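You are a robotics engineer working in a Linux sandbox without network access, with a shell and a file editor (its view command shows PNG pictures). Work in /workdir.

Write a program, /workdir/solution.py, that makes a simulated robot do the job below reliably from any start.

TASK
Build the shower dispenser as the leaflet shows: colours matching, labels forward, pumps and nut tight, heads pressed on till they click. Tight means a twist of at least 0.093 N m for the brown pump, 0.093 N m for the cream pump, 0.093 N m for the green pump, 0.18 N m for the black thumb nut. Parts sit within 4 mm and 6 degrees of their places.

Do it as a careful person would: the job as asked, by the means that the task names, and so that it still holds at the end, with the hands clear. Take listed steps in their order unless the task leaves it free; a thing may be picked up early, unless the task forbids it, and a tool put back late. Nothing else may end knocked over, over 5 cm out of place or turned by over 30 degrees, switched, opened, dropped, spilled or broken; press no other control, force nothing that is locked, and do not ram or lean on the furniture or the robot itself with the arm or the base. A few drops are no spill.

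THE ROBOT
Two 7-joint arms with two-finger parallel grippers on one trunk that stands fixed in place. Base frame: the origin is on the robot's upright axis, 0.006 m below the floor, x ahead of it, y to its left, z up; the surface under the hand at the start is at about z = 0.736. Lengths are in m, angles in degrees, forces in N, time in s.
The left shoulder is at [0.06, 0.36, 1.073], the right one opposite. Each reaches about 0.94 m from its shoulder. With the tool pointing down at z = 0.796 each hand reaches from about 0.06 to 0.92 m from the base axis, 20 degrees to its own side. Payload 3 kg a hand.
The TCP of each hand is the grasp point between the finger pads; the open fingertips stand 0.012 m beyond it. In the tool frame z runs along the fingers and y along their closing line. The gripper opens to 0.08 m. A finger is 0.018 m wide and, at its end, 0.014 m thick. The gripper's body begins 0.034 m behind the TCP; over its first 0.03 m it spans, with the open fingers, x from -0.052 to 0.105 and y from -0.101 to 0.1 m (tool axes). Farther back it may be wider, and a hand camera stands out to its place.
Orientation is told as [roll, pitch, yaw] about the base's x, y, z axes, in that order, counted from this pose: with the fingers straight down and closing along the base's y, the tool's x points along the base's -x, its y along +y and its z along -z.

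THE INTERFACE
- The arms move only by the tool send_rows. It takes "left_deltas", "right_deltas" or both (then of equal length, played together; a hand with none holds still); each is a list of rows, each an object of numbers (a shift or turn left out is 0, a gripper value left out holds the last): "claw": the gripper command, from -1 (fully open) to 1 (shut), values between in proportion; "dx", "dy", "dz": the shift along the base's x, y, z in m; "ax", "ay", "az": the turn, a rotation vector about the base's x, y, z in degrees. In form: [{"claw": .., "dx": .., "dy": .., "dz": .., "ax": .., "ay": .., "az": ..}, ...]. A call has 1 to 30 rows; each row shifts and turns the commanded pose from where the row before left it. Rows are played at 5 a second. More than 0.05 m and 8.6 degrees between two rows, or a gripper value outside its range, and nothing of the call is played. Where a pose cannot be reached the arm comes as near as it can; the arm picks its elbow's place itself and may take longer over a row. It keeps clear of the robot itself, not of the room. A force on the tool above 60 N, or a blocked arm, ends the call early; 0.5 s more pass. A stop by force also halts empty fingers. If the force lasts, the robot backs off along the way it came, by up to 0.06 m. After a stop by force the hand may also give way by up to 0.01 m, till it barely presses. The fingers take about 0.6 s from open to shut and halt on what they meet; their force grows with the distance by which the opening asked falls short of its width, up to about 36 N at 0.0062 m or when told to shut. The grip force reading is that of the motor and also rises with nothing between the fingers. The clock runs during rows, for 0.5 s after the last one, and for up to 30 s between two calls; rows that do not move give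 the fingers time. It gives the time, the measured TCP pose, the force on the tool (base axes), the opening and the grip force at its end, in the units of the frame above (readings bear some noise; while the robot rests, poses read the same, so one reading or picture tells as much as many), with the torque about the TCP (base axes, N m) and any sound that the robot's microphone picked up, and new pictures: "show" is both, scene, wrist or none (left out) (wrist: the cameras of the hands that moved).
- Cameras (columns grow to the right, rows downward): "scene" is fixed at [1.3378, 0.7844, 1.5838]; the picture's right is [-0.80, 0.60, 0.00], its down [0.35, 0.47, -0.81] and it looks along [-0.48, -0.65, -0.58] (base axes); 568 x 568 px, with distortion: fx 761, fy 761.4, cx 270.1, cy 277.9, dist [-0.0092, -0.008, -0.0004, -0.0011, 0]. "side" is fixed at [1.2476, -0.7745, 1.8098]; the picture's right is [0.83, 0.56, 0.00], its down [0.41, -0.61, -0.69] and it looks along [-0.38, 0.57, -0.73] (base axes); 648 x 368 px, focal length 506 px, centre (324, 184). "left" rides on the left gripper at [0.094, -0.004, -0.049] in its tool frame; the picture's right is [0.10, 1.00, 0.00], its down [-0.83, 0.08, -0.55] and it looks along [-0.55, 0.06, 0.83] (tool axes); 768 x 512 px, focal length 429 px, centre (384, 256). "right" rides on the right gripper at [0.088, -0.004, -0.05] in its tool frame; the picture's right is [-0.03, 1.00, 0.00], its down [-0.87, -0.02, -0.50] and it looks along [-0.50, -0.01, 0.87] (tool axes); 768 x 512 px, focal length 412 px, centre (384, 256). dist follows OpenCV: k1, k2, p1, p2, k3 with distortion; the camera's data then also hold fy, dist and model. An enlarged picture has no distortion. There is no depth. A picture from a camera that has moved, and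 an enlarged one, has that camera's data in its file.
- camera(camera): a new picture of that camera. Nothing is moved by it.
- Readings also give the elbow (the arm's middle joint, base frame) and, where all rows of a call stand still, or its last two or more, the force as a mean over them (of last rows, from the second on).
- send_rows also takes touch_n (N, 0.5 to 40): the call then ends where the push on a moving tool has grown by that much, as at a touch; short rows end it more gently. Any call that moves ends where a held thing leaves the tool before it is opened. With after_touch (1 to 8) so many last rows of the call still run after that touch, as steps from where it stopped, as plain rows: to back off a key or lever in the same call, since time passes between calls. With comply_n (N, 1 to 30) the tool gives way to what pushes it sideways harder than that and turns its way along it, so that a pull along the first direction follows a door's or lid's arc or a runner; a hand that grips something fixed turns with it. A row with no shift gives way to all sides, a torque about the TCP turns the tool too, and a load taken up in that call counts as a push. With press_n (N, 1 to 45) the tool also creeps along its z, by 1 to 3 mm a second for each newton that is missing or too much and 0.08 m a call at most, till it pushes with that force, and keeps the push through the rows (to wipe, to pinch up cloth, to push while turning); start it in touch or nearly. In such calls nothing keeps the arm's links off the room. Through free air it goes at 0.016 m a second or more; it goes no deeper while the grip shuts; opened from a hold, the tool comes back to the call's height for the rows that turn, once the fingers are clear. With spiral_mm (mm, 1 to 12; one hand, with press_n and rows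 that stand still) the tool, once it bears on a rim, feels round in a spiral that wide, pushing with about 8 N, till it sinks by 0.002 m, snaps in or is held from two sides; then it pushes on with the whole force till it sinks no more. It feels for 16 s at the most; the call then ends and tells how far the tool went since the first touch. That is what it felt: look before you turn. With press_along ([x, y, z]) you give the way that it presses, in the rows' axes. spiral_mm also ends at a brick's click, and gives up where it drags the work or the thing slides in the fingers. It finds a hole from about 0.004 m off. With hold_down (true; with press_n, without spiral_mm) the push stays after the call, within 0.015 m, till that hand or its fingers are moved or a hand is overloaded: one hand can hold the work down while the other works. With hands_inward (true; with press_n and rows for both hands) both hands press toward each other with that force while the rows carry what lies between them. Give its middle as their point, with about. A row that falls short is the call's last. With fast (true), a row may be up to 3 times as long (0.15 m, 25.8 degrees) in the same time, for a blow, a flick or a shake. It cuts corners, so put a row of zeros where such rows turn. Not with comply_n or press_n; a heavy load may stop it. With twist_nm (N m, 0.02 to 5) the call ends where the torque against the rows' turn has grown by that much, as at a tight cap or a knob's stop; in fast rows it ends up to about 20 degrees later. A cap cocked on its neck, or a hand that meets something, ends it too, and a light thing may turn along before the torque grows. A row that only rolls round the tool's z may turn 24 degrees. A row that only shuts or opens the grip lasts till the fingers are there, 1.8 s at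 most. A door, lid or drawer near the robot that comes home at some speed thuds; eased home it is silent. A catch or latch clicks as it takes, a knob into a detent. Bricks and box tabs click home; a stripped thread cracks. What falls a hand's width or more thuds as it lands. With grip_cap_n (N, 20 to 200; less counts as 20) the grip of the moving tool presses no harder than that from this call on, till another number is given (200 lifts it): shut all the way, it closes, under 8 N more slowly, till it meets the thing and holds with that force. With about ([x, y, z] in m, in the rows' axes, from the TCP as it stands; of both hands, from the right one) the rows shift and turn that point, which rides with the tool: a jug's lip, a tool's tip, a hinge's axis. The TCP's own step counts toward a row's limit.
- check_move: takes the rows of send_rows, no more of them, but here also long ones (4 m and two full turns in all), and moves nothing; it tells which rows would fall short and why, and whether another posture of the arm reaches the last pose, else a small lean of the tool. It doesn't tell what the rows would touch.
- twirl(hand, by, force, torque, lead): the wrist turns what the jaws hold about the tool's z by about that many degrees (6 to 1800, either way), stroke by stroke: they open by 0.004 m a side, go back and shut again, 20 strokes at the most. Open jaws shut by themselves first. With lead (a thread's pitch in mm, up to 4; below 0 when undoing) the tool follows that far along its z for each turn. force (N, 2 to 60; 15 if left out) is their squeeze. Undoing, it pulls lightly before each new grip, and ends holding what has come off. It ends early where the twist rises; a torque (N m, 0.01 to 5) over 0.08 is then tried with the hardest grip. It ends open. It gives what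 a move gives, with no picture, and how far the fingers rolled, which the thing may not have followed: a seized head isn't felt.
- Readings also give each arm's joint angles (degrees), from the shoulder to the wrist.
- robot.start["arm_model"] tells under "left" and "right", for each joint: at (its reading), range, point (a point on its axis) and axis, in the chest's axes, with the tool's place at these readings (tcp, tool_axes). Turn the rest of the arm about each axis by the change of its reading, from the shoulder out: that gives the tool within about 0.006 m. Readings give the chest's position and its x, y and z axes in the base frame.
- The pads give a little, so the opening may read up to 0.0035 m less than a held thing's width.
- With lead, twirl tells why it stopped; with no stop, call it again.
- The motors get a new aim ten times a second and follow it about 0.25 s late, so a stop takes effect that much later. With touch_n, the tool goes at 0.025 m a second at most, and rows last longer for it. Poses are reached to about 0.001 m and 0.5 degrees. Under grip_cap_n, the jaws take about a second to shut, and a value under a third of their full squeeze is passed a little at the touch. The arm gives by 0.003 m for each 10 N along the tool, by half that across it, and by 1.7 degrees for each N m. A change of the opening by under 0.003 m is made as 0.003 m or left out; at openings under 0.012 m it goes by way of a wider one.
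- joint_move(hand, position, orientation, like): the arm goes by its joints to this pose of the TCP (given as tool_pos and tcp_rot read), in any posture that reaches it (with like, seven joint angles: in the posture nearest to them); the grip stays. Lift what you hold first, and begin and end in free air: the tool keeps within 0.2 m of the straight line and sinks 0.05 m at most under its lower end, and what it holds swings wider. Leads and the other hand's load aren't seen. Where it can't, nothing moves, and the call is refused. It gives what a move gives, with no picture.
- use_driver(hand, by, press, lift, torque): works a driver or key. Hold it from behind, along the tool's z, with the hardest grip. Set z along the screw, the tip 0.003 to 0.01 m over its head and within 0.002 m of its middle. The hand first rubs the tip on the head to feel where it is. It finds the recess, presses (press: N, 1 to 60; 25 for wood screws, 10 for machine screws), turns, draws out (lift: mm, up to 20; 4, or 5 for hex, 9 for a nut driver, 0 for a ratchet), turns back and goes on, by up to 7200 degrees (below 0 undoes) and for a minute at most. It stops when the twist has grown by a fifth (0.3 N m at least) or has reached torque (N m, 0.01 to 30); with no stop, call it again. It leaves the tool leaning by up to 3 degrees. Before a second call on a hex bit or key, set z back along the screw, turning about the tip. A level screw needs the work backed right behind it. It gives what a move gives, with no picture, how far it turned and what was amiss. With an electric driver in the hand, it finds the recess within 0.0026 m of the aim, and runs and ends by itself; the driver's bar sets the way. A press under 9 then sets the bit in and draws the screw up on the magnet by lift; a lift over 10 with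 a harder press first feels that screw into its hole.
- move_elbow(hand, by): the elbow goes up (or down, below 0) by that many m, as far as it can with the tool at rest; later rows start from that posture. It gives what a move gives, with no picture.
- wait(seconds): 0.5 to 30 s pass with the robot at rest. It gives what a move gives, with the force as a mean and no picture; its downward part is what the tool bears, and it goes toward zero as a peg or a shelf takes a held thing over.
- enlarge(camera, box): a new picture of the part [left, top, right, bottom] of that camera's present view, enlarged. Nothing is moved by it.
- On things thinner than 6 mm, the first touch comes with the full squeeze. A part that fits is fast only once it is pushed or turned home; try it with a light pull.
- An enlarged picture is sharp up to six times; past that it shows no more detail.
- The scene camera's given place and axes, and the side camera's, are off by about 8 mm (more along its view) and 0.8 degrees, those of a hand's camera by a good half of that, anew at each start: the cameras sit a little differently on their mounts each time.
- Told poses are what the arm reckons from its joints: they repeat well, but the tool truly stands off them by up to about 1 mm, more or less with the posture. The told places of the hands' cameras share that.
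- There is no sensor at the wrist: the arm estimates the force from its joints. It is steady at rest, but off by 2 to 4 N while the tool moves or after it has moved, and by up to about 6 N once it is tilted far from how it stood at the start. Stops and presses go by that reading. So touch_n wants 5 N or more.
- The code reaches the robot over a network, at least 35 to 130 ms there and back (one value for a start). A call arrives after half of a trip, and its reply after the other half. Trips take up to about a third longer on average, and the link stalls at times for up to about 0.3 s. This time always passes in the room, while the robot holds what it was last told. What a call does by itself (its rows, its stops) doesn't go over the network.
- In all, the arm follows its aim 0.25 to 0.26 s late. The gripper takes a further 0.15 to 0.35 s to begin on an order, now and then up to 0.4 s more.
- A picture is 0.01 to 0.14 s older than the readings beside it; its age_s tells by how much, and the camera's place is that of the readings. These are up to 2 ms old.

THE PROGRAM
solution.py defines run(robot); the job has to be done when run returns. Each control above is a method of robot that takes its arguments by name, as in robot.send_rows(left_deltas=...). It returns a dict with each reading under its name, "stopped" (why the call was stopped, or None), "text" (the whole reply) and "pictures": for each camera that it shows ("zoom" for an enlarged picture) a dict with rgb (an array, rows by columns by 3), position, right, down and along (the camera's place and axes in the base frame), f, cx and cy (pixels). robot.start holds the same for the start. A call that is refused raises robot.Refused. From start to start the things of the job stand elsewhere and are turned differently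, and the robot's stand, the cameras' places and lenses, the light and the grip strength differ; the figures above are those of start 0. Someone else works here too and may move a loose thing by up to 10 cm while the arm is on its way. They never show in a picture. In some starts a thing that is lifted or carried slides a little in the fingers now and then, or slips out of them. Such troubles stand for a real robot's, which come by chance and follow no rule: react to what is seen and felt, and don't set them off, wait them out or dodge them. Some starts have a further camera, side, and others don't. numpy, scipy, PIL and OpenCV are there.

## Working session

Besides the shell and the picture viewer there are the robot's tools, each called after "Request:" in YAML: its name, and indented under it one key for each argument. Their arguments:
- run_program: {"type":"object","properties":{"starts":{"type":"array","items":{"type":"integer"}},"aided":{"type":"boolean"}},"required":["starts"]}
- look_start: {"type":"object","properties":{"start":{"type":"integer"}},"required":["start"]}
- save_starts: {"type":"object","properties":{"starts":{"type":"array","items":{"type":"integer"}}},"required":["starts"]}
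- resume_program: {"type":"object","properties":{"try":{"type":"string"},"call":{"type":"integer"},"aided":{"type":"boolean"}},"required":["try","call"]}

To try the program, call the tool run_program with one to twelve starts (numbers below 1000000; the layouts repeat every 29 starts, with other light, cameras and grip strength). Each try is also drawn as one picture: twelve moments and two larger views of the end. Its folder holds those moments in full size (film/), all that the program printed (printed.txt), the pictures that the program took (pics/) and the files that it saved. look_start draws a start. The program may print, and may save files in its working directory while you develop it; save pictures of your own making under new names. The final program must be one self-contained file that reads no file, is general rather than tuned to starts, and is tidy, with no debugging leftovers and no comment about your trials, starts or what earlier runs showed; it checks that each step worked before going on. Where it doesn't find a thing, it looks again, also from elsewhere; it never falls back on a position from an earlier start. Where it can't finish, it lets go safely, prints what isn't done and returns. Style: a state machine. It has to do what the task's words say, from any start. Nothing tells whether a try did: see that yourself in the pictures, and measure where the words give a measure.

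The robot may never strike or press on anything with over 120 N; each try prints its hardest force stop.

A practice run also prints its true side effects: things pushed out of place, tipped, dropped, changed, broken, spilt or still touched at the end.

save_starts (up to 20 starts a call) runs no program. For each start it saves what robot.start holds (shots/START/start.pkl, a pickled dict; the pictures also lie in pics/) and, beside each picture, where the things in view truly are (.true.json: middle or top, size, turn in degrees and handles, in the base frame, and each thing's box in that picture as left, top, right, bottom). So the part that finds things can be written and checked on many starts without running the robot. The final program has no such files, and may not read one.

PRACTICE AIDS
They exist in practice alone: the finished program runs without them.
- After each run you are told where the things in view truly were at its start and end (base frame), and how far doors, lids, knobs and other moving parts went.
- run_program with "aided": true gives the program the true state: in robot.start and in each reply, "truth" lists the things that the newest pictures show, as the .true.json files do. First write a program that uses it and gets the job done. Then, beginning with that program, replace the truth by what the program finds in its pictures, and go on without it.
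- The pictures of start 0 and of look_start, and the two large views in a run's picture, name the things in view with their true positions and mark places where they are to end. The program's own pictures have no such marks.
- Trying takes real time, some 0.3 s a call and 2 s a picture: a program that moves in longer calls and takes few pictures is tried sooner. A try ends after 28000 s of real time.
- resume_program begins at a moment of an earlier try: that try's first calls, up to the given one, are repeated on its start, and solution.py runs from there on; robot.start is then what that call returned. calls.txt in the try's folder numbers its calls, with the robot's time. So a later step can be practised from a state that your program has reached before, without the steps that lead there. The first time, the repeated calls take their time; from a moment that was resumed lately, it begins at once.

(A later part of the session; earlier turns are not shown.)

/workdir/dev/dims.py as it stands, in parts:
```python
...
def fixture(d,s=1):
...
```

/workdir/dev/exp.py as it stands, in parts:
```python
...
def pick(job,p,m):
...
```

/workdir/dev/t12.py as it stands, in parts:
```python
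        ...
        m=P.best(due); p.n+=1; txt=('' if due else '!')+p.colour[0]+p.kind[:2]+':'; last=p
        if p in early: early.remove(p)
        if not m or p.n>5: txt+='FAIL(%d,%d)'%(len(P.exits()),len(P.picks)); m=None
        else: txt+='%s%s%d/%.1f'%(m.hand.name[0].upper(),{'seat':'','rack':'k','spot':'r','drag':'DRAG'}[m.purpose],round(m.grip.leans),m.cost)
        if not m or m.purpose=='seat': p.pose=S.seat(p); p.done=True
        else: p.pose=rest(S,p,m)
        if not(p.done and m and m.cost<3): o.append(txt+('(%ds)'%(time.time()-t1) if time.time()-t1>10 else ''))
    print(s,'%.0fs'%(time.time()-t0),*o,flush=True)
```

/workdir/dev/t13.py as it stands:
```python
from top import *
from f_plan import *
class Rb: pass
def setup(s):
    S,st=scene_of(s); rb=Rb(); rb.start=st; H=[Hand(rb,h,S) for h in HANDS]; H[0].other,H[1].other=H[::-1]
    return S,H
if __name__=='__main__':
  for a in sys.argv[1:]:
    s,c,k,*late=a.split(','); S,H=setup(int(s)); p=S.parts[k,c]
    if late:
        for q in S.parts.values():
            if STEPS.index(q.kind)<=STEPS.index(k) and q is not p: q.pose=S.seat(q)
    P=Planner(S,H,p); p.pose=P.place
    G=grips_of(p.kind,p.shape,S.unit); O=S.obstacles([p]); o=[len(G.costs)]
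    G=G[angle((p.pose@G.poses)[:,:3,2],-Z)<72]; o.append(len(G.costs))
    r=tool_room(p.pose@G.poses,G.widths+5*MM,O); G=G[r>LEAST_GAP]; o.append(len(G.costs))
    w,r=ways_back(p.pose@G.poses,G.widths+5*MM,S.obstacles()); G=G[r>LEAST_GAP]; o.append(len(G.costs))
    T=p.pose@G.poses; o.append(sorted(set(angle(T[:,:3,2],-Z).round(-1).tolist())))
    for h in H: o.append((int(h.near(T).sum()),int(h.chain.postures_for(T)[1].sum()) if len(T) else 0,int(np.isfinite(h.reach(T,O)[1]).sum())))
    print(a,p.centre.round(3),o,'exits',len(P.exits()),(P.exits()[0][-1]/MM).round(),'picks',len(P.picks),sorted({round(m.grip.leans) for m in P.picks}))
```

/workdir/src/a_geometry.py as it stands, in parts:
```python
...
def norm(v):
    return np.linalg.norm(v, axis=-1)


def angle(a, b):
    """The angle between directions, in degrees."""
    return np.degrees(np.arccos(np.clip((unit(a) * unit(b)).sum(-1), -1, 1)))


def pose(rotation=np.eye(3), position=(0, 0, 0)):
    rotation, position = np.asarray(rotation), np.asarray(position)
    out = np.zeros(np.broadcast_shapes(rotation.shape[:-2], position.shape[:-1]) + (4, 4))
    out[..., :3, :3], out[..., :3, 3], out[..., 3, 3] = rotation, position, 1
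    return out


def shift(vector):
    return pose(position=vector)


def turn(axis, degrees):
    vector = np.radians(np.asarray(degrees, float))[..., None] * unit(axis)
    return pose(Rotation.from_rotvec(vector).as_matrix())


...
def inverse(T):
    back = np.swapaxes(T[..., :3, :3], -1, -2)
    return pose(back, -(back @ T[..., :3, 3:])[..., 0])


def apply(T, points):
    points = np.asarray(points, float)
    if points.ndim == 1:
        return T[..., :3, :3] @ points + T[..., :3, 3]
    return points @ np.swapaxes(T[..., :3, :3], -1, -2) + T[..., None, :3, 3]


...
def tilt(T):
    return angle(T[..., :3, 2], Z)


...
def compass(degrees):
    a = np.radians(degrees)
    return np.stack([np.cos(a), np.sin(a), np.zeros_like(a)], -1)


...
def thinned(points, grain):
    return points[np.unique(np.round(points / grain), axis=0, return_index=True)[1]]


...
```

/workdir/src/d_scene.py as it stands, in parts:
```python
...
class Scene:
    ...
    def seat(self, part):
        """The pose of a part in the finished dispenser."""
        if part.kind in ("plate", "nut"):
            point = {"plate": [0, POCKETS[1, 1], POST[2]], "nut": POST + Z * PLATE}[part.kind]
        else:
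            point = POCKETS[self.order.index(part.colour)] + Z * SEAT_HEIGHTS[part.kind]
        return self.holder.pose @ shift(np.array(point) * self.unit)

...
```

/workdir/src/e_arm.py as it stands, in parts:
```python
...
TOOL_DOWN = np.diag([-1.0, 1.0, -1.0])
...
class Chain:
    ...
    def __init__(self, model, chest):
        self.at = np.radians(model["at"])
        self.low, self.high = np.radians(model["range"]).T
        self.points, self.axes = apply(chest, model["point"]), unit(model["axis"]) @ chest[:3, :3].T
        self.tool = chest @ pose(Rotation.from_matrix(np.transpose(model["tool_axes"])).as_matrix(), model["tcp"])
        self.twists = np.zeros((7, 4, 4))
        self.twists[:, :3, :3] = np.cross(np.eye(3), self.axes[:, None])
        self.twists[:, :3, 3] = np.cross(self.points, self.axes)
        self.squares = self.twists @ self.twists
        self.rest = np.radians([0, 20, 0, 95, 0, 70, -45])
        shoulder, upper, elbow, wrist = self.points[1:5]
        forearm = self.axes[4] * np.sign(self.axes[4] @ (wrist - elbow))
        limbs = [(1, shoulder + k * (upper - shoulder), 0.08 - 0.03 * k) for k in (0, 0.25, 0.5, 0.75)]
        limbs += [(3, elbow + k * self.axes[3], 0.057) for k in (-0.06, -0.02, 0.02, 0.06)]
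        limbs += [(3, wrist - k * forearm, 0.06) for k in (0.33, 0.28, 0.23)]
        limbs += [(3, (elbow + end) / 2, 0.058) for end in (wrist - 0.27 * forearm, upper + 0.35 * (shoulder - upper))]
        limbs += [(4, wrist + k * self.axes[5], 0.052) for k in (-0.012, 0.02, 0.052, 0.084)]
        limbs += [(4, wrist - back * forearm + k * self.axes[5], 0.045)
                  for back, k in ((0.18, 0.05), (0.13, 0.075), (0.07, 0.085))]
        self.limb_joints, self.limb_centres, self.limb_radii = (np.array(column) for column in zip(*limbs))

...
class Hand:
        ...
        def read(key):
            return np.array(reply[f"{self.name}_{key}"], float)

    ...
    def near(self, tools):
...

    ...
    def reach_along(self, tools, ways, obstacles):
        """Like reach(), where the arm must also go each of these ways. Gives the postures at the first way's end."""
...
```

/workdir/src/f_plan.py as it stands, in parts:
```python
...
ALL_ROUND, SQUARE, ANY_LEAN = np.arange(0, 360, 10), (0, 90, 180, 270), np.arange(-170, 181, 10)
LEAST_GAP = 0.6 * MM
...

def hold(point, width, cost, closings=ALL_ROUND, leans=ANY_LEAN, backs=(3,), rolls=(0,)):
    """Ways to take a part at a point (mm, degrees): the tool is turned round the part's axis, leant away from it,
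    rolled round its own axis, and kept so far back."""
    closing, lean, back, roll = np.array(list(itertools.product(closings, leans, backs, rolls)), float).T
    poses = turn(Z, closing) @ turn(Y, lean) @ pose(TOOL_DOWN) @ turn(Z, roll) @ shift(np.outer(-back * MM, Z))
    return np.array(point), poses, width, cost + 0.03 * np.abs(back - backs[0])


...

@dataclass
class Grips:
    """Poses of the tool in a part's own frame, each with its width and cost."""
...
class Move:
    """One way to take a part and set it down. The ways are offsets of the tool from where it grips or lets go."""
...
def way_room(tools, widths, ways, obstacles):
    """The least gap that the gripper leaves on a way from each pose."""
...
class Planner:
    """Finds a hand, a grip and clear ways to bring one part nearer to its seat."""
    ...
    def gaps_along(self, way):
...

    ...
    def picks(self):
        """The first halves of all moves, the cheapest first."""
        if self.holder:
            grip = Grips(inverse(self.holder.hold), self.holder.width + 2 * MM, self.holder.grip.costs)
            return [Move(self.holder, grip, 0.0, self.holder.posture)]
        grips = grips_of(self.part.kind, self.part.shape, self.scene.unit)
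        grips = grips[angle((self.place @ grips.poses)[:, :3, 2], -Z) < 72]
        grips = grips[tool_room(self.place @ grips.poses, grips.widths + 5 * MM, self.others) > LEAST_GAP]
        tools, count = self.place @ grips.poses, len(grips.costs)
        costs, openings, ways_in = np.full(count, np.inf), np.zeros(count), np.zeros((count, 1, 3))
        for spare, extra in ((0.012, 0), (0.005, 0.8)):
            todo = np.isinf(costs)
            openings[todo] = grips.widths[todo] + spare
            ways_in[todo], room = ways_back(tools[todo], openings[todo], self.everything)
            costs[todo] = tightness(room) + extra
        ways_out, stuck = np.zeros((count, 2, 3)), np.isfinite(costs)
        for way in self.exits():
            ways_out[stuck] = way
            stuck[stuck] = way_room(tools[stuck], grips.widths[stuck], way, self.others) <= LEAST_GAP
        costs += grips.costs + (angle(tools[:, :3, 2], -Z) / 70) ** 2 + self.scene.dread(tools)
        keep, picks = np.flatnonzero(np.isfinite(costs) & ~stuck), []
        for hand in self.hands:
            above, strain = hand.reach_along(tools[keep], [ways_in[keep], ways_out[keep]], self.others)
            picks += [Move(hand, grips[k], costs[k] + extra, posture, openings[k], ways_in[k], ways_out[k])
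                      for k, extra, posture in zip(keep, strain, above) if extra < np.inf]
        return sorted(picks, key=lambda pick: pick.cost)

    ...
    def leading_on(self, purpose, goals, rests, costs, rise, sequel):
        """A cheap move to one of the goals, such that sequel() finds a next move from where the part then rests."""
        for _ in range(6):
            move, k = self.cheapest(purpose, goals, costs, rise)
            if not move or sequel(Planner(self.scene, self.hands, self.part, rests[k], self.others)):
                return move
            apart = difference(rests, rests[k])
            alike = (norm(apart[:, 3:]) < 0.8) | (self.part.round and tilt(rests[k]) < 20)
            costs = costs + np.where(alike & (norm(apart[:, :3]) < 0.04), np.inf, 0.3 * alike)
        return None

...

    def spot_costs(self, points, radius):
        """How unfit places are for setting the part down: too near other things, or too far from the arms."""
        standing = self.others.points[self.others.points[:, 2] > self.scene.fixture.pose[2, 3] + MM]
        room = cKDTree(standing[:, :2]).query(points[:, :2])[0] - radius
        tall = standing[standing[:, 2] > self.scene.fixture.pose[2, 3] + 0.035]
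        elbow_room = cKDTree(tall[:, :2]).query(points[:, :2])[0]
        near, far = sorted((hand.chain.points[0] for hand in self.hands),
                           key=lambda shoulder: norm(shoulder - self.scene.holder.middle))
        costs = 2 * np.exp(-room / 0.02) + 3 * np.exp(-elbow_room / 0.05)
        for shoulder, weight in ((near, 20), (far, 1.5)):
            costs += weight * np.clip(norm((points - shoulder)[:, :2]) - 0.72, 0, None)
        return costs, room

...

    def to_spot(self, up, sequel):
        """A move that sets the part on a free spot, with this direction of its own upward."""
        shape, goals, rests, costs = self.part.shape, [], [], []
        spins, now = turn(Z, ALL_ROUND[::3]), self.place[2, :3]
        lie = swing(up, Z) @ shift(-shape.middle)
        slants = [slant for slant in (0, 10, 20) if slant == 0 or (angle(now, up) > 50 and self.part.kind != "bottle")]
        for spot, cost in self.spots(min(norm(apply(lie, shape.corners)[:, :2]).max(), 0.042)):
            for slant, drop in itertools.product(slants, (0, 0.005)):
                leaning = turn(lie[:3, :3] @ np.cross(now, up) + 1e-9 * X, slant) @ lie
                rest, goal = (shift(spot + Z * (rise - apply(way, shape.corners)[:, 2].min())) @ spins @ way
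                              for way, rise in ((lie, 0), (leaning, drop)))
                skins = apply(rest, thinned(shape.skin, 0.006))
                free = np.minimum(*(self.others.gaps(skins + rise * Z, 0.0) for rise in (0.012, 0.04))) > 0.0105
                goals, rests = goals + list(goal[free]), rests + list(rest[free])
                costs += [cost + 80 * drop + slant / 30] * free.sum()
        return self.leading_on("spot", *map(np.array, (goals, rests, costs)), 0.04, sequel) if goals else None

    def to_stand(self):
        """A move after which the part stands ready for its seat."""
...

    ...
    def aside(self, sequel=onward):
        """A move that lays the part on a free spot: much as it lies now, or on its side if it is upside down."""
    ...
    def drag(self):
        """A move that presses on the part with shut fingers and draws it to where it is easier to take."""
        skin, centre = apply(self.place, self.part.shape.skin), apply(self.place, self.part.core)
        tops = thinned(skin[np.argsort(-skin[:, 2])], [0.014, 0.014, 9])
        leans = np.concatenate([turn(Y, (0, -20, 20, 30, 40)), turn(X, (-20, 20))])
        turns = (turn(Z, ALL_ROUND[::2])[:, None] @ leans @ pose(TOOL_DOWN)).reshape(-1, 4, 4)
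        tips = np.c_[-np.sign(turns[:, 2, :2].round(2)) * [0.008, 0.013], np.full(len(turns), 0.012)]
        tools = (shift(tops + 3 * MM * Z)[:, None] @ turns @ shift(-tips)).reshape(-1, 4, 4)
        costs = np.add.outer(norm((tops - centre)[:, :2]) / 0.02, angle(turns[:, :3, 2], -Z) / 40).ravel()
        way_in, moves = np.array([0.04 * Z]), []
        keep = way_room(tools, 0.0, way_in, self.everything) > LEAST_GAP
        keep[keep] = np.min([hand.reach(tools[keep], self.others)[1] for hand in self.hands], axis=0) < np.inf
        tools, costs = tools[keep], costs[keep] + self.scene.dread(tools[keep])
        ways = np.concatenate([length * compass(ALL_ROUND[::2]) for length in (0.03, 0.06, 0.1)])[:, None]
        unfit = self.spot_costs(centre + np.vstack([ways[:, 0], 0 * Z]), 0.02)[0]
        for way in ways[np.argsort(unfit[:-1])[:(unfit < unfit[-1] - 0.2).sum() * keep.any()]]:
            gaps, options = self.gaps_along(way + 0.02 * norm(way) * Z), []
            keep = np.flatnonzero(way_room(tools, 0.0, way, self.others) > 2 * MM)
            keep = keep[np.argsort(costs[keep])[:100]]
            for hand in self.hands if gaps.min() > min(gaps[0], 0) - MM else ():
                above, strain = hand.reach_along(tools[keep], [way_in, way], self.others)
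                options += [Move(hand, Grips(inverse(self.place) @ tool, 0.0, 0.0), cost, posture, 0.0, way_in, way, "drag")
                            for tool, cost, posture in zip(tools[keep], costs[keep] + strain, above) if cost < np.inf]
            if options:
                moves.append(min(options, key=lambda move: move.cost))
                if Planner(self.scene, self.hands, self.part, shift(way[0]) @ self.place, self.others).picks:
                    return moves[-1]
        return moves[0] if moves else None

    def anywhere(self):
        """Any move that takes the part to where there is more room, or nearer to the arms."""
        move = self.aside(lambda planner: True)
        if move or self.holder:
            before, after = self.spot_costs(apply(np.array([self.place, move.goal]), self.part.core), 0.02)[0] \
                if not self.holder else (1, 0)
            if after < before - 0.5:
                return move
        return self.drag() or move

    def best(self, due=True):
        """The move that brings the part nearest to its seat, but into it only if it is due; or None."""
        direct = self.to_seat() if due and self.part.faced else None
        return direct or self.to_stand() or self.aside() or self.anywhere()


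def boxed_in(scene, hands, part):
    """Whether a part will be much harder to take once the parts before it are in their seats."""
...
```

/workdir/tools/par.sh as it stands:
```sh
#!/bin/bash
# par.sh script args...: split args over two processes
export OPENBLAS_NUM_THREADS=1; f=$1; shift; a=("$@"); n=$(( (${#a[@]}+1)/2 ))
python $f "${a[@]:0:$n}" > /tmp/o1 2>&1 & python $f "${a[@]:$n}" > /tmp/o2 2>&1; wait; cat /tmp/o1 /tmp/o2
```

```bash
cat /tmp/o1 /tmp/o2
```

```text
3 64s !bpu:RDRAG90/2.7 !ghe:RDRAG19/1.5 cpu:R100/3.9 bpu:Rr80/4.4 gpu:Rk50/4.3 ghe:FAIL(12,0)
4 107s !che:Lr20/2.8 !spl:RDRAG19/1.4(14s) bbo:Rr100/4.5 bbo:Lr60/4.6 gpu:L70/4.0 bpu:Lr80/2.1(13s) cpu:Lk70/4.6 spl:Rr5/4.5 spl:R20/3.7 ghe:RDRAG155/0.7 ghe:FAIL(12,14)
14 87s !spl:RDRAG33/2.4(18s) !ghe:LDRAG2/0.5 cpu:Lk70/2.9 bnu:Lr10/1.5 ghe:Rr0/3.6
19 66s !cpu:Rk90/5.6 !bpu:RDRAG89/0.3 cbo:Lr110/1.8 cbo:Lr90/3.4 bpu:FAIL(12,0) ghe:Rr10/1.1
21 99s !ghe:Rr25/4.6 !bnu:LDRAG42/2.1 cpu:LDRAG88/0.3 cpu:Lk90/4.2 gpu:LDRAG87/0.5 bpu:Lk90/6.0 bnu:LDRAG21/1.3 bnu:Rr15/3.7 bhe:LDRAG1/0.4 bhe:LDRAG1/0.5 bhe:FAIL(12,25) che:Rr30/2.6
22 66s !bhe:Rr0/1.8 !che:LDRAG20/0.9 bbo:Rr80/3.6 bpu:L80/4.6 cpu:Lk90/2.9 gpu:Lk60/2.4 bnu:Lr35/5.3 che:Lr20/4.7
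26 55s !bnu:FAIL(12,0) bpu:R90/3.5 gpu:Rr100/3.2 cpu:Rk80/3.4 ghe:Rr5/3.2 bhe:Rr10/4.0
28 127s !cpu:Lk70/4.3 !spl:RDRAG27/0.8(58s) bpu:Lr100/3.2 gpu:Lr90/3.7 gpu:L80/5.5 che:Lr10/1.5 ghe:Lr20/1.7 bhe:Lr10/3.5
```

```bash
kill -- -$(cat /tmp/bash_jobs.1000/6a762410f37d/pid); cd /workdir && python - <<'E'
import re
p='/workdir/src/f_plan.py'; s=open(p).read()
a=s.index("    def spot_costs"); b=s.index("    def to_spot")
s=s[:a]+'''    def spot_costs(self, points, radius=0.02):
        """How unfit places are for the part: too near other things, or too far from the arms that need it."""
        def apart(height):
            standing = self.others.points[self.others.points[:, 2] > self.scene.fixture.pose[2, 3] + height]
            return cKDTree(thinned(standing[:, :2], 0.003)).query(points[:, :2])[0]

        def stretch(hands):
            return np.min([norm((points - hand.chain.points[0])[:, :2]) for hand in hands], axis=0)

        room = apart(MM) - radius
        takers = {pick.hand for pick in self.picks if pick.cost < self.pick_cost + 2} or self.hands
        builder = min(self.hands, key=lambda hand: norm(hand.chain.points[0] - self.scene.holder.middle))
        return (2 * np.exp(-room / 0.02) + 3 * np.exp(-apart(0.035) / 0.05) + 9 * (room < 0.008) * (radius != 0.02)
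                + sum(15 * np.clip(stretch(hands) - 0.73, 0, None) for hands in (takers, [builder])))

    def spots(self, radius):
        """Free places on the board, with their costs."""
        inset = radius / MM + 10
        cells = self.scene.at(box(np.arange(BOARD_X[0] + inset, BOARD_X[1] - inset, 10),
                                  np.arange(BOARD_Y[0] + inset, BOARD_Y[1] - inset, 10), [0]))
        costs, found = self.spot_costs(cells, radius) + 0.2 * self.scene.random.random(len(cells)), []
        for _ in range(7):
            found.append((cells[costs.argmin()], costs.min()))
            costs[norm(cells - found[-1][0]) < 0.06] = np.inf
        return found

'''.replace(" + 9 * (room < 0.008) * (radius != 0.02)","")+s[b:]
s=s.replace("self.spot_costs(centre + np.vstack([ways[:, 0], 0 * Z]), 0.02)[0]","self.spot_costs(centre + np.vstack([ways[:, 0], 0 * Z]))")
s=s.replace("                    return moves[-1]\n","                    return moves[-1]\n            if len(moves) > 7:\n                break\n")
s=s.replace("        keep = way_room(tools, 0.0, way_in, self.everything) > LEAST_GAP\n","""        keep = np.any([hand.near(tools) for hand in self.hands], axis=0)
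        keep &= self.scene.random.random(len(keep)) * keep.sum() < 2000
        keep[keep] = way_room(tools[keep], 0.0, way_in, self.everything) > LEAST_GAP
""")
a=s.index("    def anywhere"); b=s.index("    def best")
s=s[:a]+'''    def anywhere(self):
        """Any move that takes the part to where there is more room, or nearer to the arms."""
        move = self.aside(bool) or self.to_spot(self.place[2, :3], bool)
        if self.holder:
            return move
        before, after = self.spot_costs(apply(np.array([self.place, move.goal if move else self.place]), self.part.core))
        return move if after < before - 0.5 else self.drag() or move

'''+s[b:]
open(p,'w').write(s)
E
cd dev; ../tools/par.sh t13.py 26,black,nut 19,brown,pump 3,green,head 5,cream,head 6,black,nut 21,black,nut;  OPENBLAS_NUM_THREADS=1 timeout 250 python -c "
import cProfile,pstats,sys,runpy
sys.argv=['t12.py','5']
import signal
def h(*a): raise KeyboardInterrupt
signal.signal(signal.SIGALRM,h); signal.alarm(150)
pr=cProfile.Profile(); pr.enable()
try: runpy.run_path('t12.py',run_name='__main__')
except KeyboardInterrupt: import traceback; traceback.print_exc(limit=-5)
pr.disable(); pstats.Stats(pr).sort_stats('cumtime').print_stats('workdir',22)" 2>&1 | cut -c1-170
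```

```text
26,black,nut [ 0.912 -0.195  0.73 ] [5940, 2884, 1226, 1226, [0.0, 10.0, 20.0, 30.0, 40.0, 50.0], (0, 0, 0), (101, 50, 0)] exits 12 [ 0.  0. 60.] picks 0 []
19,brown,pump [ 0.787 -0.202  0.742] [8881, 2960, 0, 0, [], (0, 0, 0), (0, 0, 0)] exits 12 [ 0.  0. 60.] picks 0 []
3,green,head [ 0.826 -0.072  0.743] [7032, 3002, 9, 9, [0.0, 10.0], (0, 0, 0), (0, 0, 0)] exits 12 [ 0.  0. 60.] picks 0 []
5,cream,head [ 0.861 -0.172  0.748] [7102, 3012, 10, 10, [20.0, 30.0], (0, 0, 0), (0, 0, 0)] exits 12 [ 0.  0. 60.] picks 0 []
6,black,nut [ 0.895 -0.09   0.744] [5940, 2852, 1164, 1162, [0.0, 10.0, 20.0, 30.0, 40.0, 50.0, 60.0], (1, 0, 0), (89, 28, 0)] exits 12 [ 0.  0. 60.] picks 0 []
21,black,nut [ 0.855 -0.027  0.742] [5940, 2876, 1362, 1362, [0.0, 10.0, 20.0, 30.0, 40.0, 50.0, 60.0], (93, 33, 1), (158, 93, 0)] exits 12 [ 0.  0. 60.] picks 1 [40]
Traceback (most recent call last):
  File "/workdir/src/f_plan.py", line 85, in way_room
    room[hopeful] = np.minimum(room[hopeful], tool_room(moved, widths[hopeful], obstacles))
                                              ~~~~~~~~~^^^^^^^^^^^^^^^^^^^^^^^^^^^^^^^^^^^
  File "/workdir/src/e_arm.py", line 39, in tool_room
    room[hopeful] = np.minimum(room[hopeful], obstacles.gaps(apply(places, group[:, :3]), group[:, 3] + allowance))
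                                              ~~~~~~~~~~~~~~^^^^^^^^^^^^^^^^^^^^^^^^^^^^^^^^^^^^^^^^^^^^^^^^^^^^^^
  File "/workdir/src/d_scene.py", line 16, in gaps
    return (np.minimum(distance, centres[..., 2] - self.ground(centres)) - radii).min(-1, initial=self.FAR)
                                                   ~~~~~~~~~~~^^^^^^^^^
  File "/workdir/src/d_scene.py", line 102, in ground
    inside = (np.abs(local[..., 0]) < BOARD_X[1]) & (local[..., 1] > BOARD_Y[0]) & (local[..., 1] < BOARD_Y[1])
              ~~~~~~^^^^^^^^^^^^^^^
  File "<string>", line 5, in h
    def h(*a): raise KeyboardInterrupt
               ^^^^^^^^^^^^^^^^^^^^^^^
KeyboardInterrupt
         54625169 function calls (54608137 primitive calls) in 149.963 seconds

   Ordered by: cumulative time
   List reduced from 2441 to 144 due to restriction <'workdir'>
   List reduced from 144 to 22 due to restriction <22>

   ncalls  tottime  percall  cumtime  percall filename:lineno(function)
        6    0.000    0.000  121.850   20.308 /workdir/src/f_plan.py:341(best)
    18/10    0.033    0.002  120.830   12.083 /workdir/src/f_plan.py:207(leading_on)
      143    0.404    0.003  120.033    0.839 /workdir/src/f_plan.py:177(cheapest)
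     17/9    0.009    0.001  119.477   13.275 /workdir/src/f_plan.py:265(to_spot)
       12    0.001    0.000  117.677    9.806 /workdir/src/f_plan.py:282(to_stand)
        5    0.000    0.000   94.668   18.934 /workdir/src/f_plan.py:289(aside)
        5    0.000    0.000   94.560   18.912 /workdir/src/f_plan.py:298(<genexpr>)
        8    0.000    0.000   93.167   11.646 /workdir/src/f_plan.py:286(onward)
       71    0.008    0.000   85.926    1.210 /workdir/src/f_plan.py:218(to_seat)
       85    0.112    0.001   85.617    1.007 /workdir/src/f_plan.py:143(picks)
   120018    4.475    0.000   83.670    0.001 /workdir/src/e_arm.py:32(tool_room)
   484389   60.601    0.000   74.186    0.000 /workdir/src/d_scene.py:13(gaps)
    36553    0.695    0.000   69.266    0.002 /workdir/src/f_plan.py:79(way_room)
     9110    0.320    0.000   44.771    0.005 /workdir/src/f_plan.py:89(ways_back)
     9108    0.080    0.000   37.468    0.004 /workdir/src/e_arm.py:271(reach_along)
     3842    2.042    0.001   31.905    0.008 /workdir/src/e_arm.py:116(solve)
     1717    0.000    0.000   23.964    0.014 /workdir/src/f_plan.py:171(pick_cost)
     9110    0.229    0.000   22.800    0.003 /workdir/src/e_arm.py:255(reach)
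     1952    0.057    0.000   20.779    0.011 /workdir/src/e_arm.py:135(postures_for)
       85    0.011    0.000   17.487    0.206 /workdir/src/f_plan.py:125(exits)
      931    0.141    0.000   17.445    0.019 /workdir/src/f_plan.py:121(gaps_along)
      932    0.013    0.000   16.773    0.018 /workdir/src/d_scene.py:109(clearance)
```

```bash
cd /workdir && python - <<'E'
p='/workdir/src/e_arm.py'; s=open(p).read()
s=s.replace('''        limbs += [(3, (elbow + end) / 2, 0.058) for end in (wrist - 0.27 * forearm, upper + 0.35 * (shoulder - upper))]
''','''        limbs += [(joint, (elbow + end) / 2, 0.057)
                  for joint, end in ((2, upper + 0.25 * (shoulder - upper)), (3, wrist - 0.3 * forearm))]
''')
open(p,'w').write(s)
p='/workdir/src/f_plan.py'; s=open(p).read()
s=s.replace("        for _ in range(6):\n            move, k","        for _ in range(2 if self.supposed else 5):\n            move, k")
s=s.replace("        grips = grips[angle((self.place @ grips.poses)[:, :3, 2], -Z) < 72]\n","        grips = grips[(angle((self.place @ grips.poses)[:, :3, 2], -Z) < 72) & (grips.costs < (1 if self.supposed else 9))]\n")
open(p,'w').write(s)
E
cd dev; python - <<'E'
from t13 import *
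S,H=setup(26); c=H[1].chain; np.set_printoptions(suppress=True,precision=3,linewidth=200); print(c.points, norm(np.diff(c.points,axis=0)))
E
../tools/par.sh t17.py 6,black,nut 26,black,nut 21,black,nut 9,brown,head | grep -v "0.045"; timeout 400 ../tools/par.sh t12.py 5 6
```

```text
[[ 0.06  -0.36   1.073]
 [ 0.06  -0.36   1.073]
 [-0.092 -0.352  1.35 ]
 [-0.019 -0.356  1.39 ]
 [ 0.346 -0.375  1.246]
 [ 0.346 -0.375  1.246]
 [ 0.433 -0.379  1.139]] [0.    0.316 0.083 0.393 0.    0.138]
6,black,nut grip [('r', -9, '#6 s1.4 l43')] drag [('r', 11, '#14 s0.3 l35')]
   no leaflet: grip [('r', 30, '#16 s1.4 l32')] drag [('r', 33, '#16 s2.5 l35')]
26,black,nut grip [('r', 27, '#5 s0.9 l38')] drag [('r', 33, '#7 s0.2 l35')]
   no leaflet: grip [('r', 33, '#16 s2.5 l28')] drag [('r', 33, '#16 s1.5 l25')]
21,black,nut grip [('l', 18, '#13 s1.8 l38'), ('r', 17, '#13 s0.2 l33')] drag [('l', 33, '#16 s2.2 l30'), ('r', 33, '#6 s0.2 l35')]
   no leaflet: grip [('l', 18, '#13 s1.8 l38'), ('r', 33, '#16 s0.8 l28')] drag [('l', 33, '#16 s2.2 l30'), ('r', 33, '#16 s0.9 l30')]
9,brown,head grip [('r', 21, '#5 s0.1 l24')] drag [('r', 33, '#7 s0.1 l25')]
   no leaflet: grip [('r', 33, '#19 s1.1 l19')] drag [('r', 33, '#19 s0.9 l25')]
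5 204s !cpu:Lk90/2.7 !che:FAIL(12,0) cbo:Lr100/1.7(25s) cbo:Lr90/1.6(25s) cbo:Lr90/1.5(24s) cbo:Lr90/1.6(25s) cbo:Lr90/1.6(24s) cbo:FAIL(12,125)(26s) bpu:Rr90/3.0 ghe:Rr0/0.9 bhe:Rr20/1.3
6 64s !che:Rr0/1.8 !bnu:FAIL(12,0) gpu:R40/4.4 cpu:Rr100/1.7 bpu:Rr90/3.2 bhe:Lr5/7.3
```

```bash
cd /workdir/dev; OPENBLAS_NUM_THREADS=1 python - <<'E'
from t13 import *
np.set_printoptions(suppress=True,precision=3,linewidth=200)
S,H=setup(5); p=S.parts['bottle','cream']; p.faced=True
for c in ('brown','green'): q=S.parts['bottle',c]; q.pose=S.seat(q)
old=Planner.cheapest
def ch(self,purpose,goals,*a,**k):
    r=old(self,purpose,goals,*a,**k); m=r[0]; print(purpose,len(goals),len(self.picks),self.supposed,m and (m.hand.name,round(m.cost,1),m.grip.leans,apply(inverse(S.fixture.pose),m.goal[:3,3]),tilt(m.goal))); return r
Planner.cheapest=ch
Planner(S,H,p).to_stand()
E
```

```text
spot 168 73 False ('left', np.float64(3.9), np.float64(89.99999999999999), array([-0.07 , -0.137,  0.005]), np.float64(0.0))
seat 1 747 True ('left', np.float64(0.7), np.float64(0.0), array([-0.   , -0.012,  0.007]), np.float64(0.0))
```

```bash
cd /workdir && python - <<'E'
p='/workdir/src/f_plan.py'; s=open(p).read()
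a=s.index("def hold("); b=s.index("@dataclass\nclass Grips")
s=s[:a]+'''def hold(point, width, cost, closings=ALL_ROUND, leans=ANY_LEAN, backs=(3,), rolls=(0,), cants=(0,)):
    """Ways to take a part at a point (mm, degrees). The tool is turned round the part's axis, canted towards one
    finger, leant round its closing line, rolled round its own axis, and kept so far back."""
    closing, lean, back, roll, cant = np.array(list(itertools.product(closings, leans, backs, rolls, cants)), float).T
    poses = turn(Z, closing) @ turn(X, cant) @ turn(Y, lean) @ pose(TOOL_DOWN) @ turn(Z, roll)
    return np.array(point), poses @ shift(np.outer(-back * MM, Z)), width, cost + 0.03 * np.abs(back - backs[0])


HOLDS = {
    "bottle": [hold((0, 0, MOUTH), 21.6, 0, leans=(0, -10, 10, -20, 20), backs=(2, 4)),
               hold((0, 0, SHOULDER), 45, 0.5, SQUARE, np.arange(-30, 31, 10), (-8, 0)),
               *(hold((0, 0, z), 45, cost, SQUARE, np.arange(-130, 131, 10), (4, 14, 22))
                 for z, cost in ((25, 1), (42, 0.7), (60, 0.7)))],
    "pump": [hold((0, 0, COLLAR / 2), 29.7, 0, backs=(2, 5)),
             *(hold((0, 0, COLLAR / 2), width, cost, leans=(-90, 90), backs=[back], rolls=(-roll, roll))
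               for roll, width, back, cost in ((90, COLLAR, 20, 1.5), (70, 24.5, 20, 2.5), (50, 29, 20, 2.5),
                                               (20, 33, 9, 1.5))),
             *(hold((0, 0, z), width, cost) for z, width, cost in
               ((29, 13.1, 1.2), (37, 6.3, 1.2), (42, 6.3, 1.5), (-12, 11.3, 0.8), (-16, 11.3, 1.2),
                (-38, 3.8, 2), (-50, 3.8, 2.3), (-62, 3.8, 2.6)))],
    "plate": [hold((x, LIP_Y, LIP), 2, (x / 55) ** 2, (0, 180), np.arange(-40, 41, 5), (0, 1, 2, 3))
              for x in (0, -31, 31, -55, 55)],
    "nut": [hold((0, 0, 9.6), 23.2, 0, backs=(4, 6)), hold((0, 0, 13), 23.2, 0.3, backs=(4, 6)),
            hold((0, 0, 13), 23.2, 1.2, leans=np.arange(-50, 51, 5), backs=[10])],
    "head": [*(hold((0, 0, z), 24.1, cost, backs=(5, 2, 7)) for z, cost in ((HEAD / 2, 0), (14, 0.3), (3, 0.6))),
             hold((0, 0, 14), 24.1, 1.2, leans=np.arange(-50, 51, 5), backs=[10]),
             hold((0, 0, HEAD / 2), 28, 2, backs=[7], cants=(-22, 22)),
             hold((0, -25, 14), 6.3, 1.5, (90, 270), backs=(2, 5)),
             hold((0, -13.5, 10), 51, 1.2, (0, 180, -12, 12, 168, 192), backs=(3, 7), cants=(0, -22, 22))],
}


'''+s[b:]
a=s.index("        ways = np.concatenate([length * compass"); b=s.index("    def anywhere")
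s=s[:a]+'''        ways = np.concatenate([length * compass(ALL_ROUND) for length in (0.03, 0.06, 0.1, 0.16)])[:, None]
        gains = np.subtract(*np.split(self.spot_costs(centre + np.vstack([0 * Z, ways[:, 0]])), [1]))
        for k in np.argsort(3 * norm(ways[:, 0]) - gains) if len(tools) else ():
            way, gaps, options = ways[k], self.gaps_along(ways[k] + 0.3 * MM * Z), []
            if gaps.min() < min(gaps[0], 0) - MM:
                continue
            keep = np.flatnonzero(way_room(tools, 0.0, way, self.others) > 2 * MM)
            keep = keep[np.argsort(costs[keep])[:100]]
            for hand in self.hands:
                above, strain = hand.reach_along(tools[keep], [way_in, way], self.others)
                options += [Move(hand, Grips(inverse(self.place) @ tool, 0.0, 0.0), cost, posture, 0.0, way_in, way, "drag")
                            for tool, cost, posture in zip(tools[keep], costs[keep] + strain, above) if cost < np.inf]
            if options:
                moves.append((gains[k], min(options, key=lambda move: move.cost)))
                if Planner(self.scene, self.hands, self.part, shift(way[0]) @ self.place, self.others).picks:
                    return moves[-1][1]
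            if len(moves) > 11:
                break
        return moves[0][1] if moves and moves[0][0] > 0.1 else None

'''+s[b:]
open(p,'w').write(s)
p='/workdir/dev/t12.py'; s=open(p).read()
s=s.replace("        if p in early: early.remove(p)\n","").replace("p.pose=S.seat(p); p.done=True","p.pose=S.seat(p) if m else None; p.done=True")
s=s.replace("        if not(p.done and","        if p in early and (p.done or not boxed_in(S,H,p)): early.remove(p)\n        if not(p.done and")
open(p,'w').write(s)
E
cd dev; cp -r ../src /tmp/srcA; mkdir -p /tmp/devA; for f in t12 t13 top sv; do sed 's#/workdir/src#/tmp/srcA#' $f.py > /tmp/devA/$f.py; done; cd /tmp/devA; (nohup /workdir/tools/par.sh t12.py 3 4 5 6 7 9 0 1 2 8 10 11 12 13 14 19 21 22 26 28 15 16 17 18 20 23 24 25 27 > /dev/null 2>&1 &) ; grep -h -B1 -A3 "twirl" /workdir/runs/023_start28/log.txt | cut -c1-330 | head -24; sed -n 100,112p /workdir/runs/021_start28/calls.txt | cut -c1-150
```

```text
perch 7.236167802605503
   #468 l twirl  {by: 1800, force: 20, torque: 0.22, lead: 1} z 0.8662 F [0.4, 0.9, -1.1] Tz -0.05 w 34.9 g 0.0  | fingers rolled: 1010.0 strokes: 7
twirl black nut err [0.1 0.6 1. ] yaw 13.0 tilt 3.3 0 true origin [ -0.6  38.8 110.4]
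   holder [0.665, -0.028, 0.8] 91.0
[  -1.3    0.8    4.8   -2.2   -3.2 -110.6] 178.25361154910672 178.0 -195.7
   #470 l twirl  {by: 1800, force: 20, torque: 0.22, lead: 1} z 0.8643 F [0.7, 1.1, 0.1] Tz -0.02 w 34.9 g 0.1  | fingers rolled: 900.0 strokes: 6
twirl black nut err [-0.3  0.2  1.1] yaw -167.4 tilt 2.7 0 true origin [ -0.6  38.8 108.3]
   holder [0.664, -0.028, 0.8] 91.0
[  -1.9    0.3    2.9   -0.5   -3.1 -111. ] 179.6394453793699 -2.0 -193.6
   #472 l twirl  {by: 1800, force: 20, torque: 0.3, lead: 1} z 0.8623 F [1.6, 0.7, -2.0] Tz -0.02 w 34.9 g 0.1 STOP the twist at the wrist rose to the torque asked for | fingers rolled: 371.0 strokes: 5
twirl black nut err [ 0.4 -0.6  0.1] yaw 10.5 tilt 2.3 0 true origin [ -0.6  39.8 107.3]
   holder [0.663, -0.028, 0.8] 91.0
[-2.1 -0.4  0.9  2.3 -0.6 29.9] 179.5527871310586 -39.0 -64.2
   #474 l twirl  {by: 1800, force: 20, torque: 0.4, lead: 1} z 0.8628 F [0.2, 0.2, -0.2] Tz -0.12 w 35.2 g 0.1 STOP the twist at the wrist rose to the torque asked for | fingers rolled: 190.0 strokes: 4
twirl black nut err [ 0.8 -0.3  0.6] yaw 53.2 tilt 3.0 0 true origin [ -0.6  39.8 107.3]
   holder [0.663, -0.028, 0.8] 91.0
[-1.8 -0.2  1.4  3.2 -0.3 71.6] 179.40000000000006 -40.0 -25.6
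   #476 l twirl  {by: 1800, force: 20, torque: 0.5, lead: 1} z 0.8639 F [0.8, -0.4, -0.2] Tz -0.11 w 35.3 g 0.1 STOP the twist at the wrist rose to the torque asked for | fingers rolled: 321.0 strokes: 4
twirl black nut err [-0.3  0.4  1.7] yaw -84.7 tilt 2.0 0 true origin [ -0.6  39.8 107.3]
   holder [0.663, -0.028, 0.8] 91.0
[ -2.8   0.4   2.5   0.8  -1.9 -71.3] 179.46148446205999 -45.0 -156.5
   #478 l twirl  {by: 1800, force: 20, torque: 0.7, lead: 1} z 0.8661 F [-0.1, -1.5, -1.2] Tz -0.02 w 35.9 g 0.0  | fingers rolled: 940.0 strokes: 6
twirl black nut err [-0.1 -0.6  3.9] yaw -121.5 tilt 2.5 0 true origin [  0.4  40.8 107.3]
   holder [0.662, -0.028, 0.8] 90.0
100 174.9 s joint_move
101 175.0 s enlarge
102 175.9 s send_rows
103 178.8 s send_rows
104 180.2 s send_rows
105 181.4 s send_rows
106 181.5 s enlarge
107 183.2 s joint_move
108 183.3 s camera
109 185.2 s joint_move
110 185.3 s camera
111 189.7 s joint_move
112 191.8 s joint_move
```

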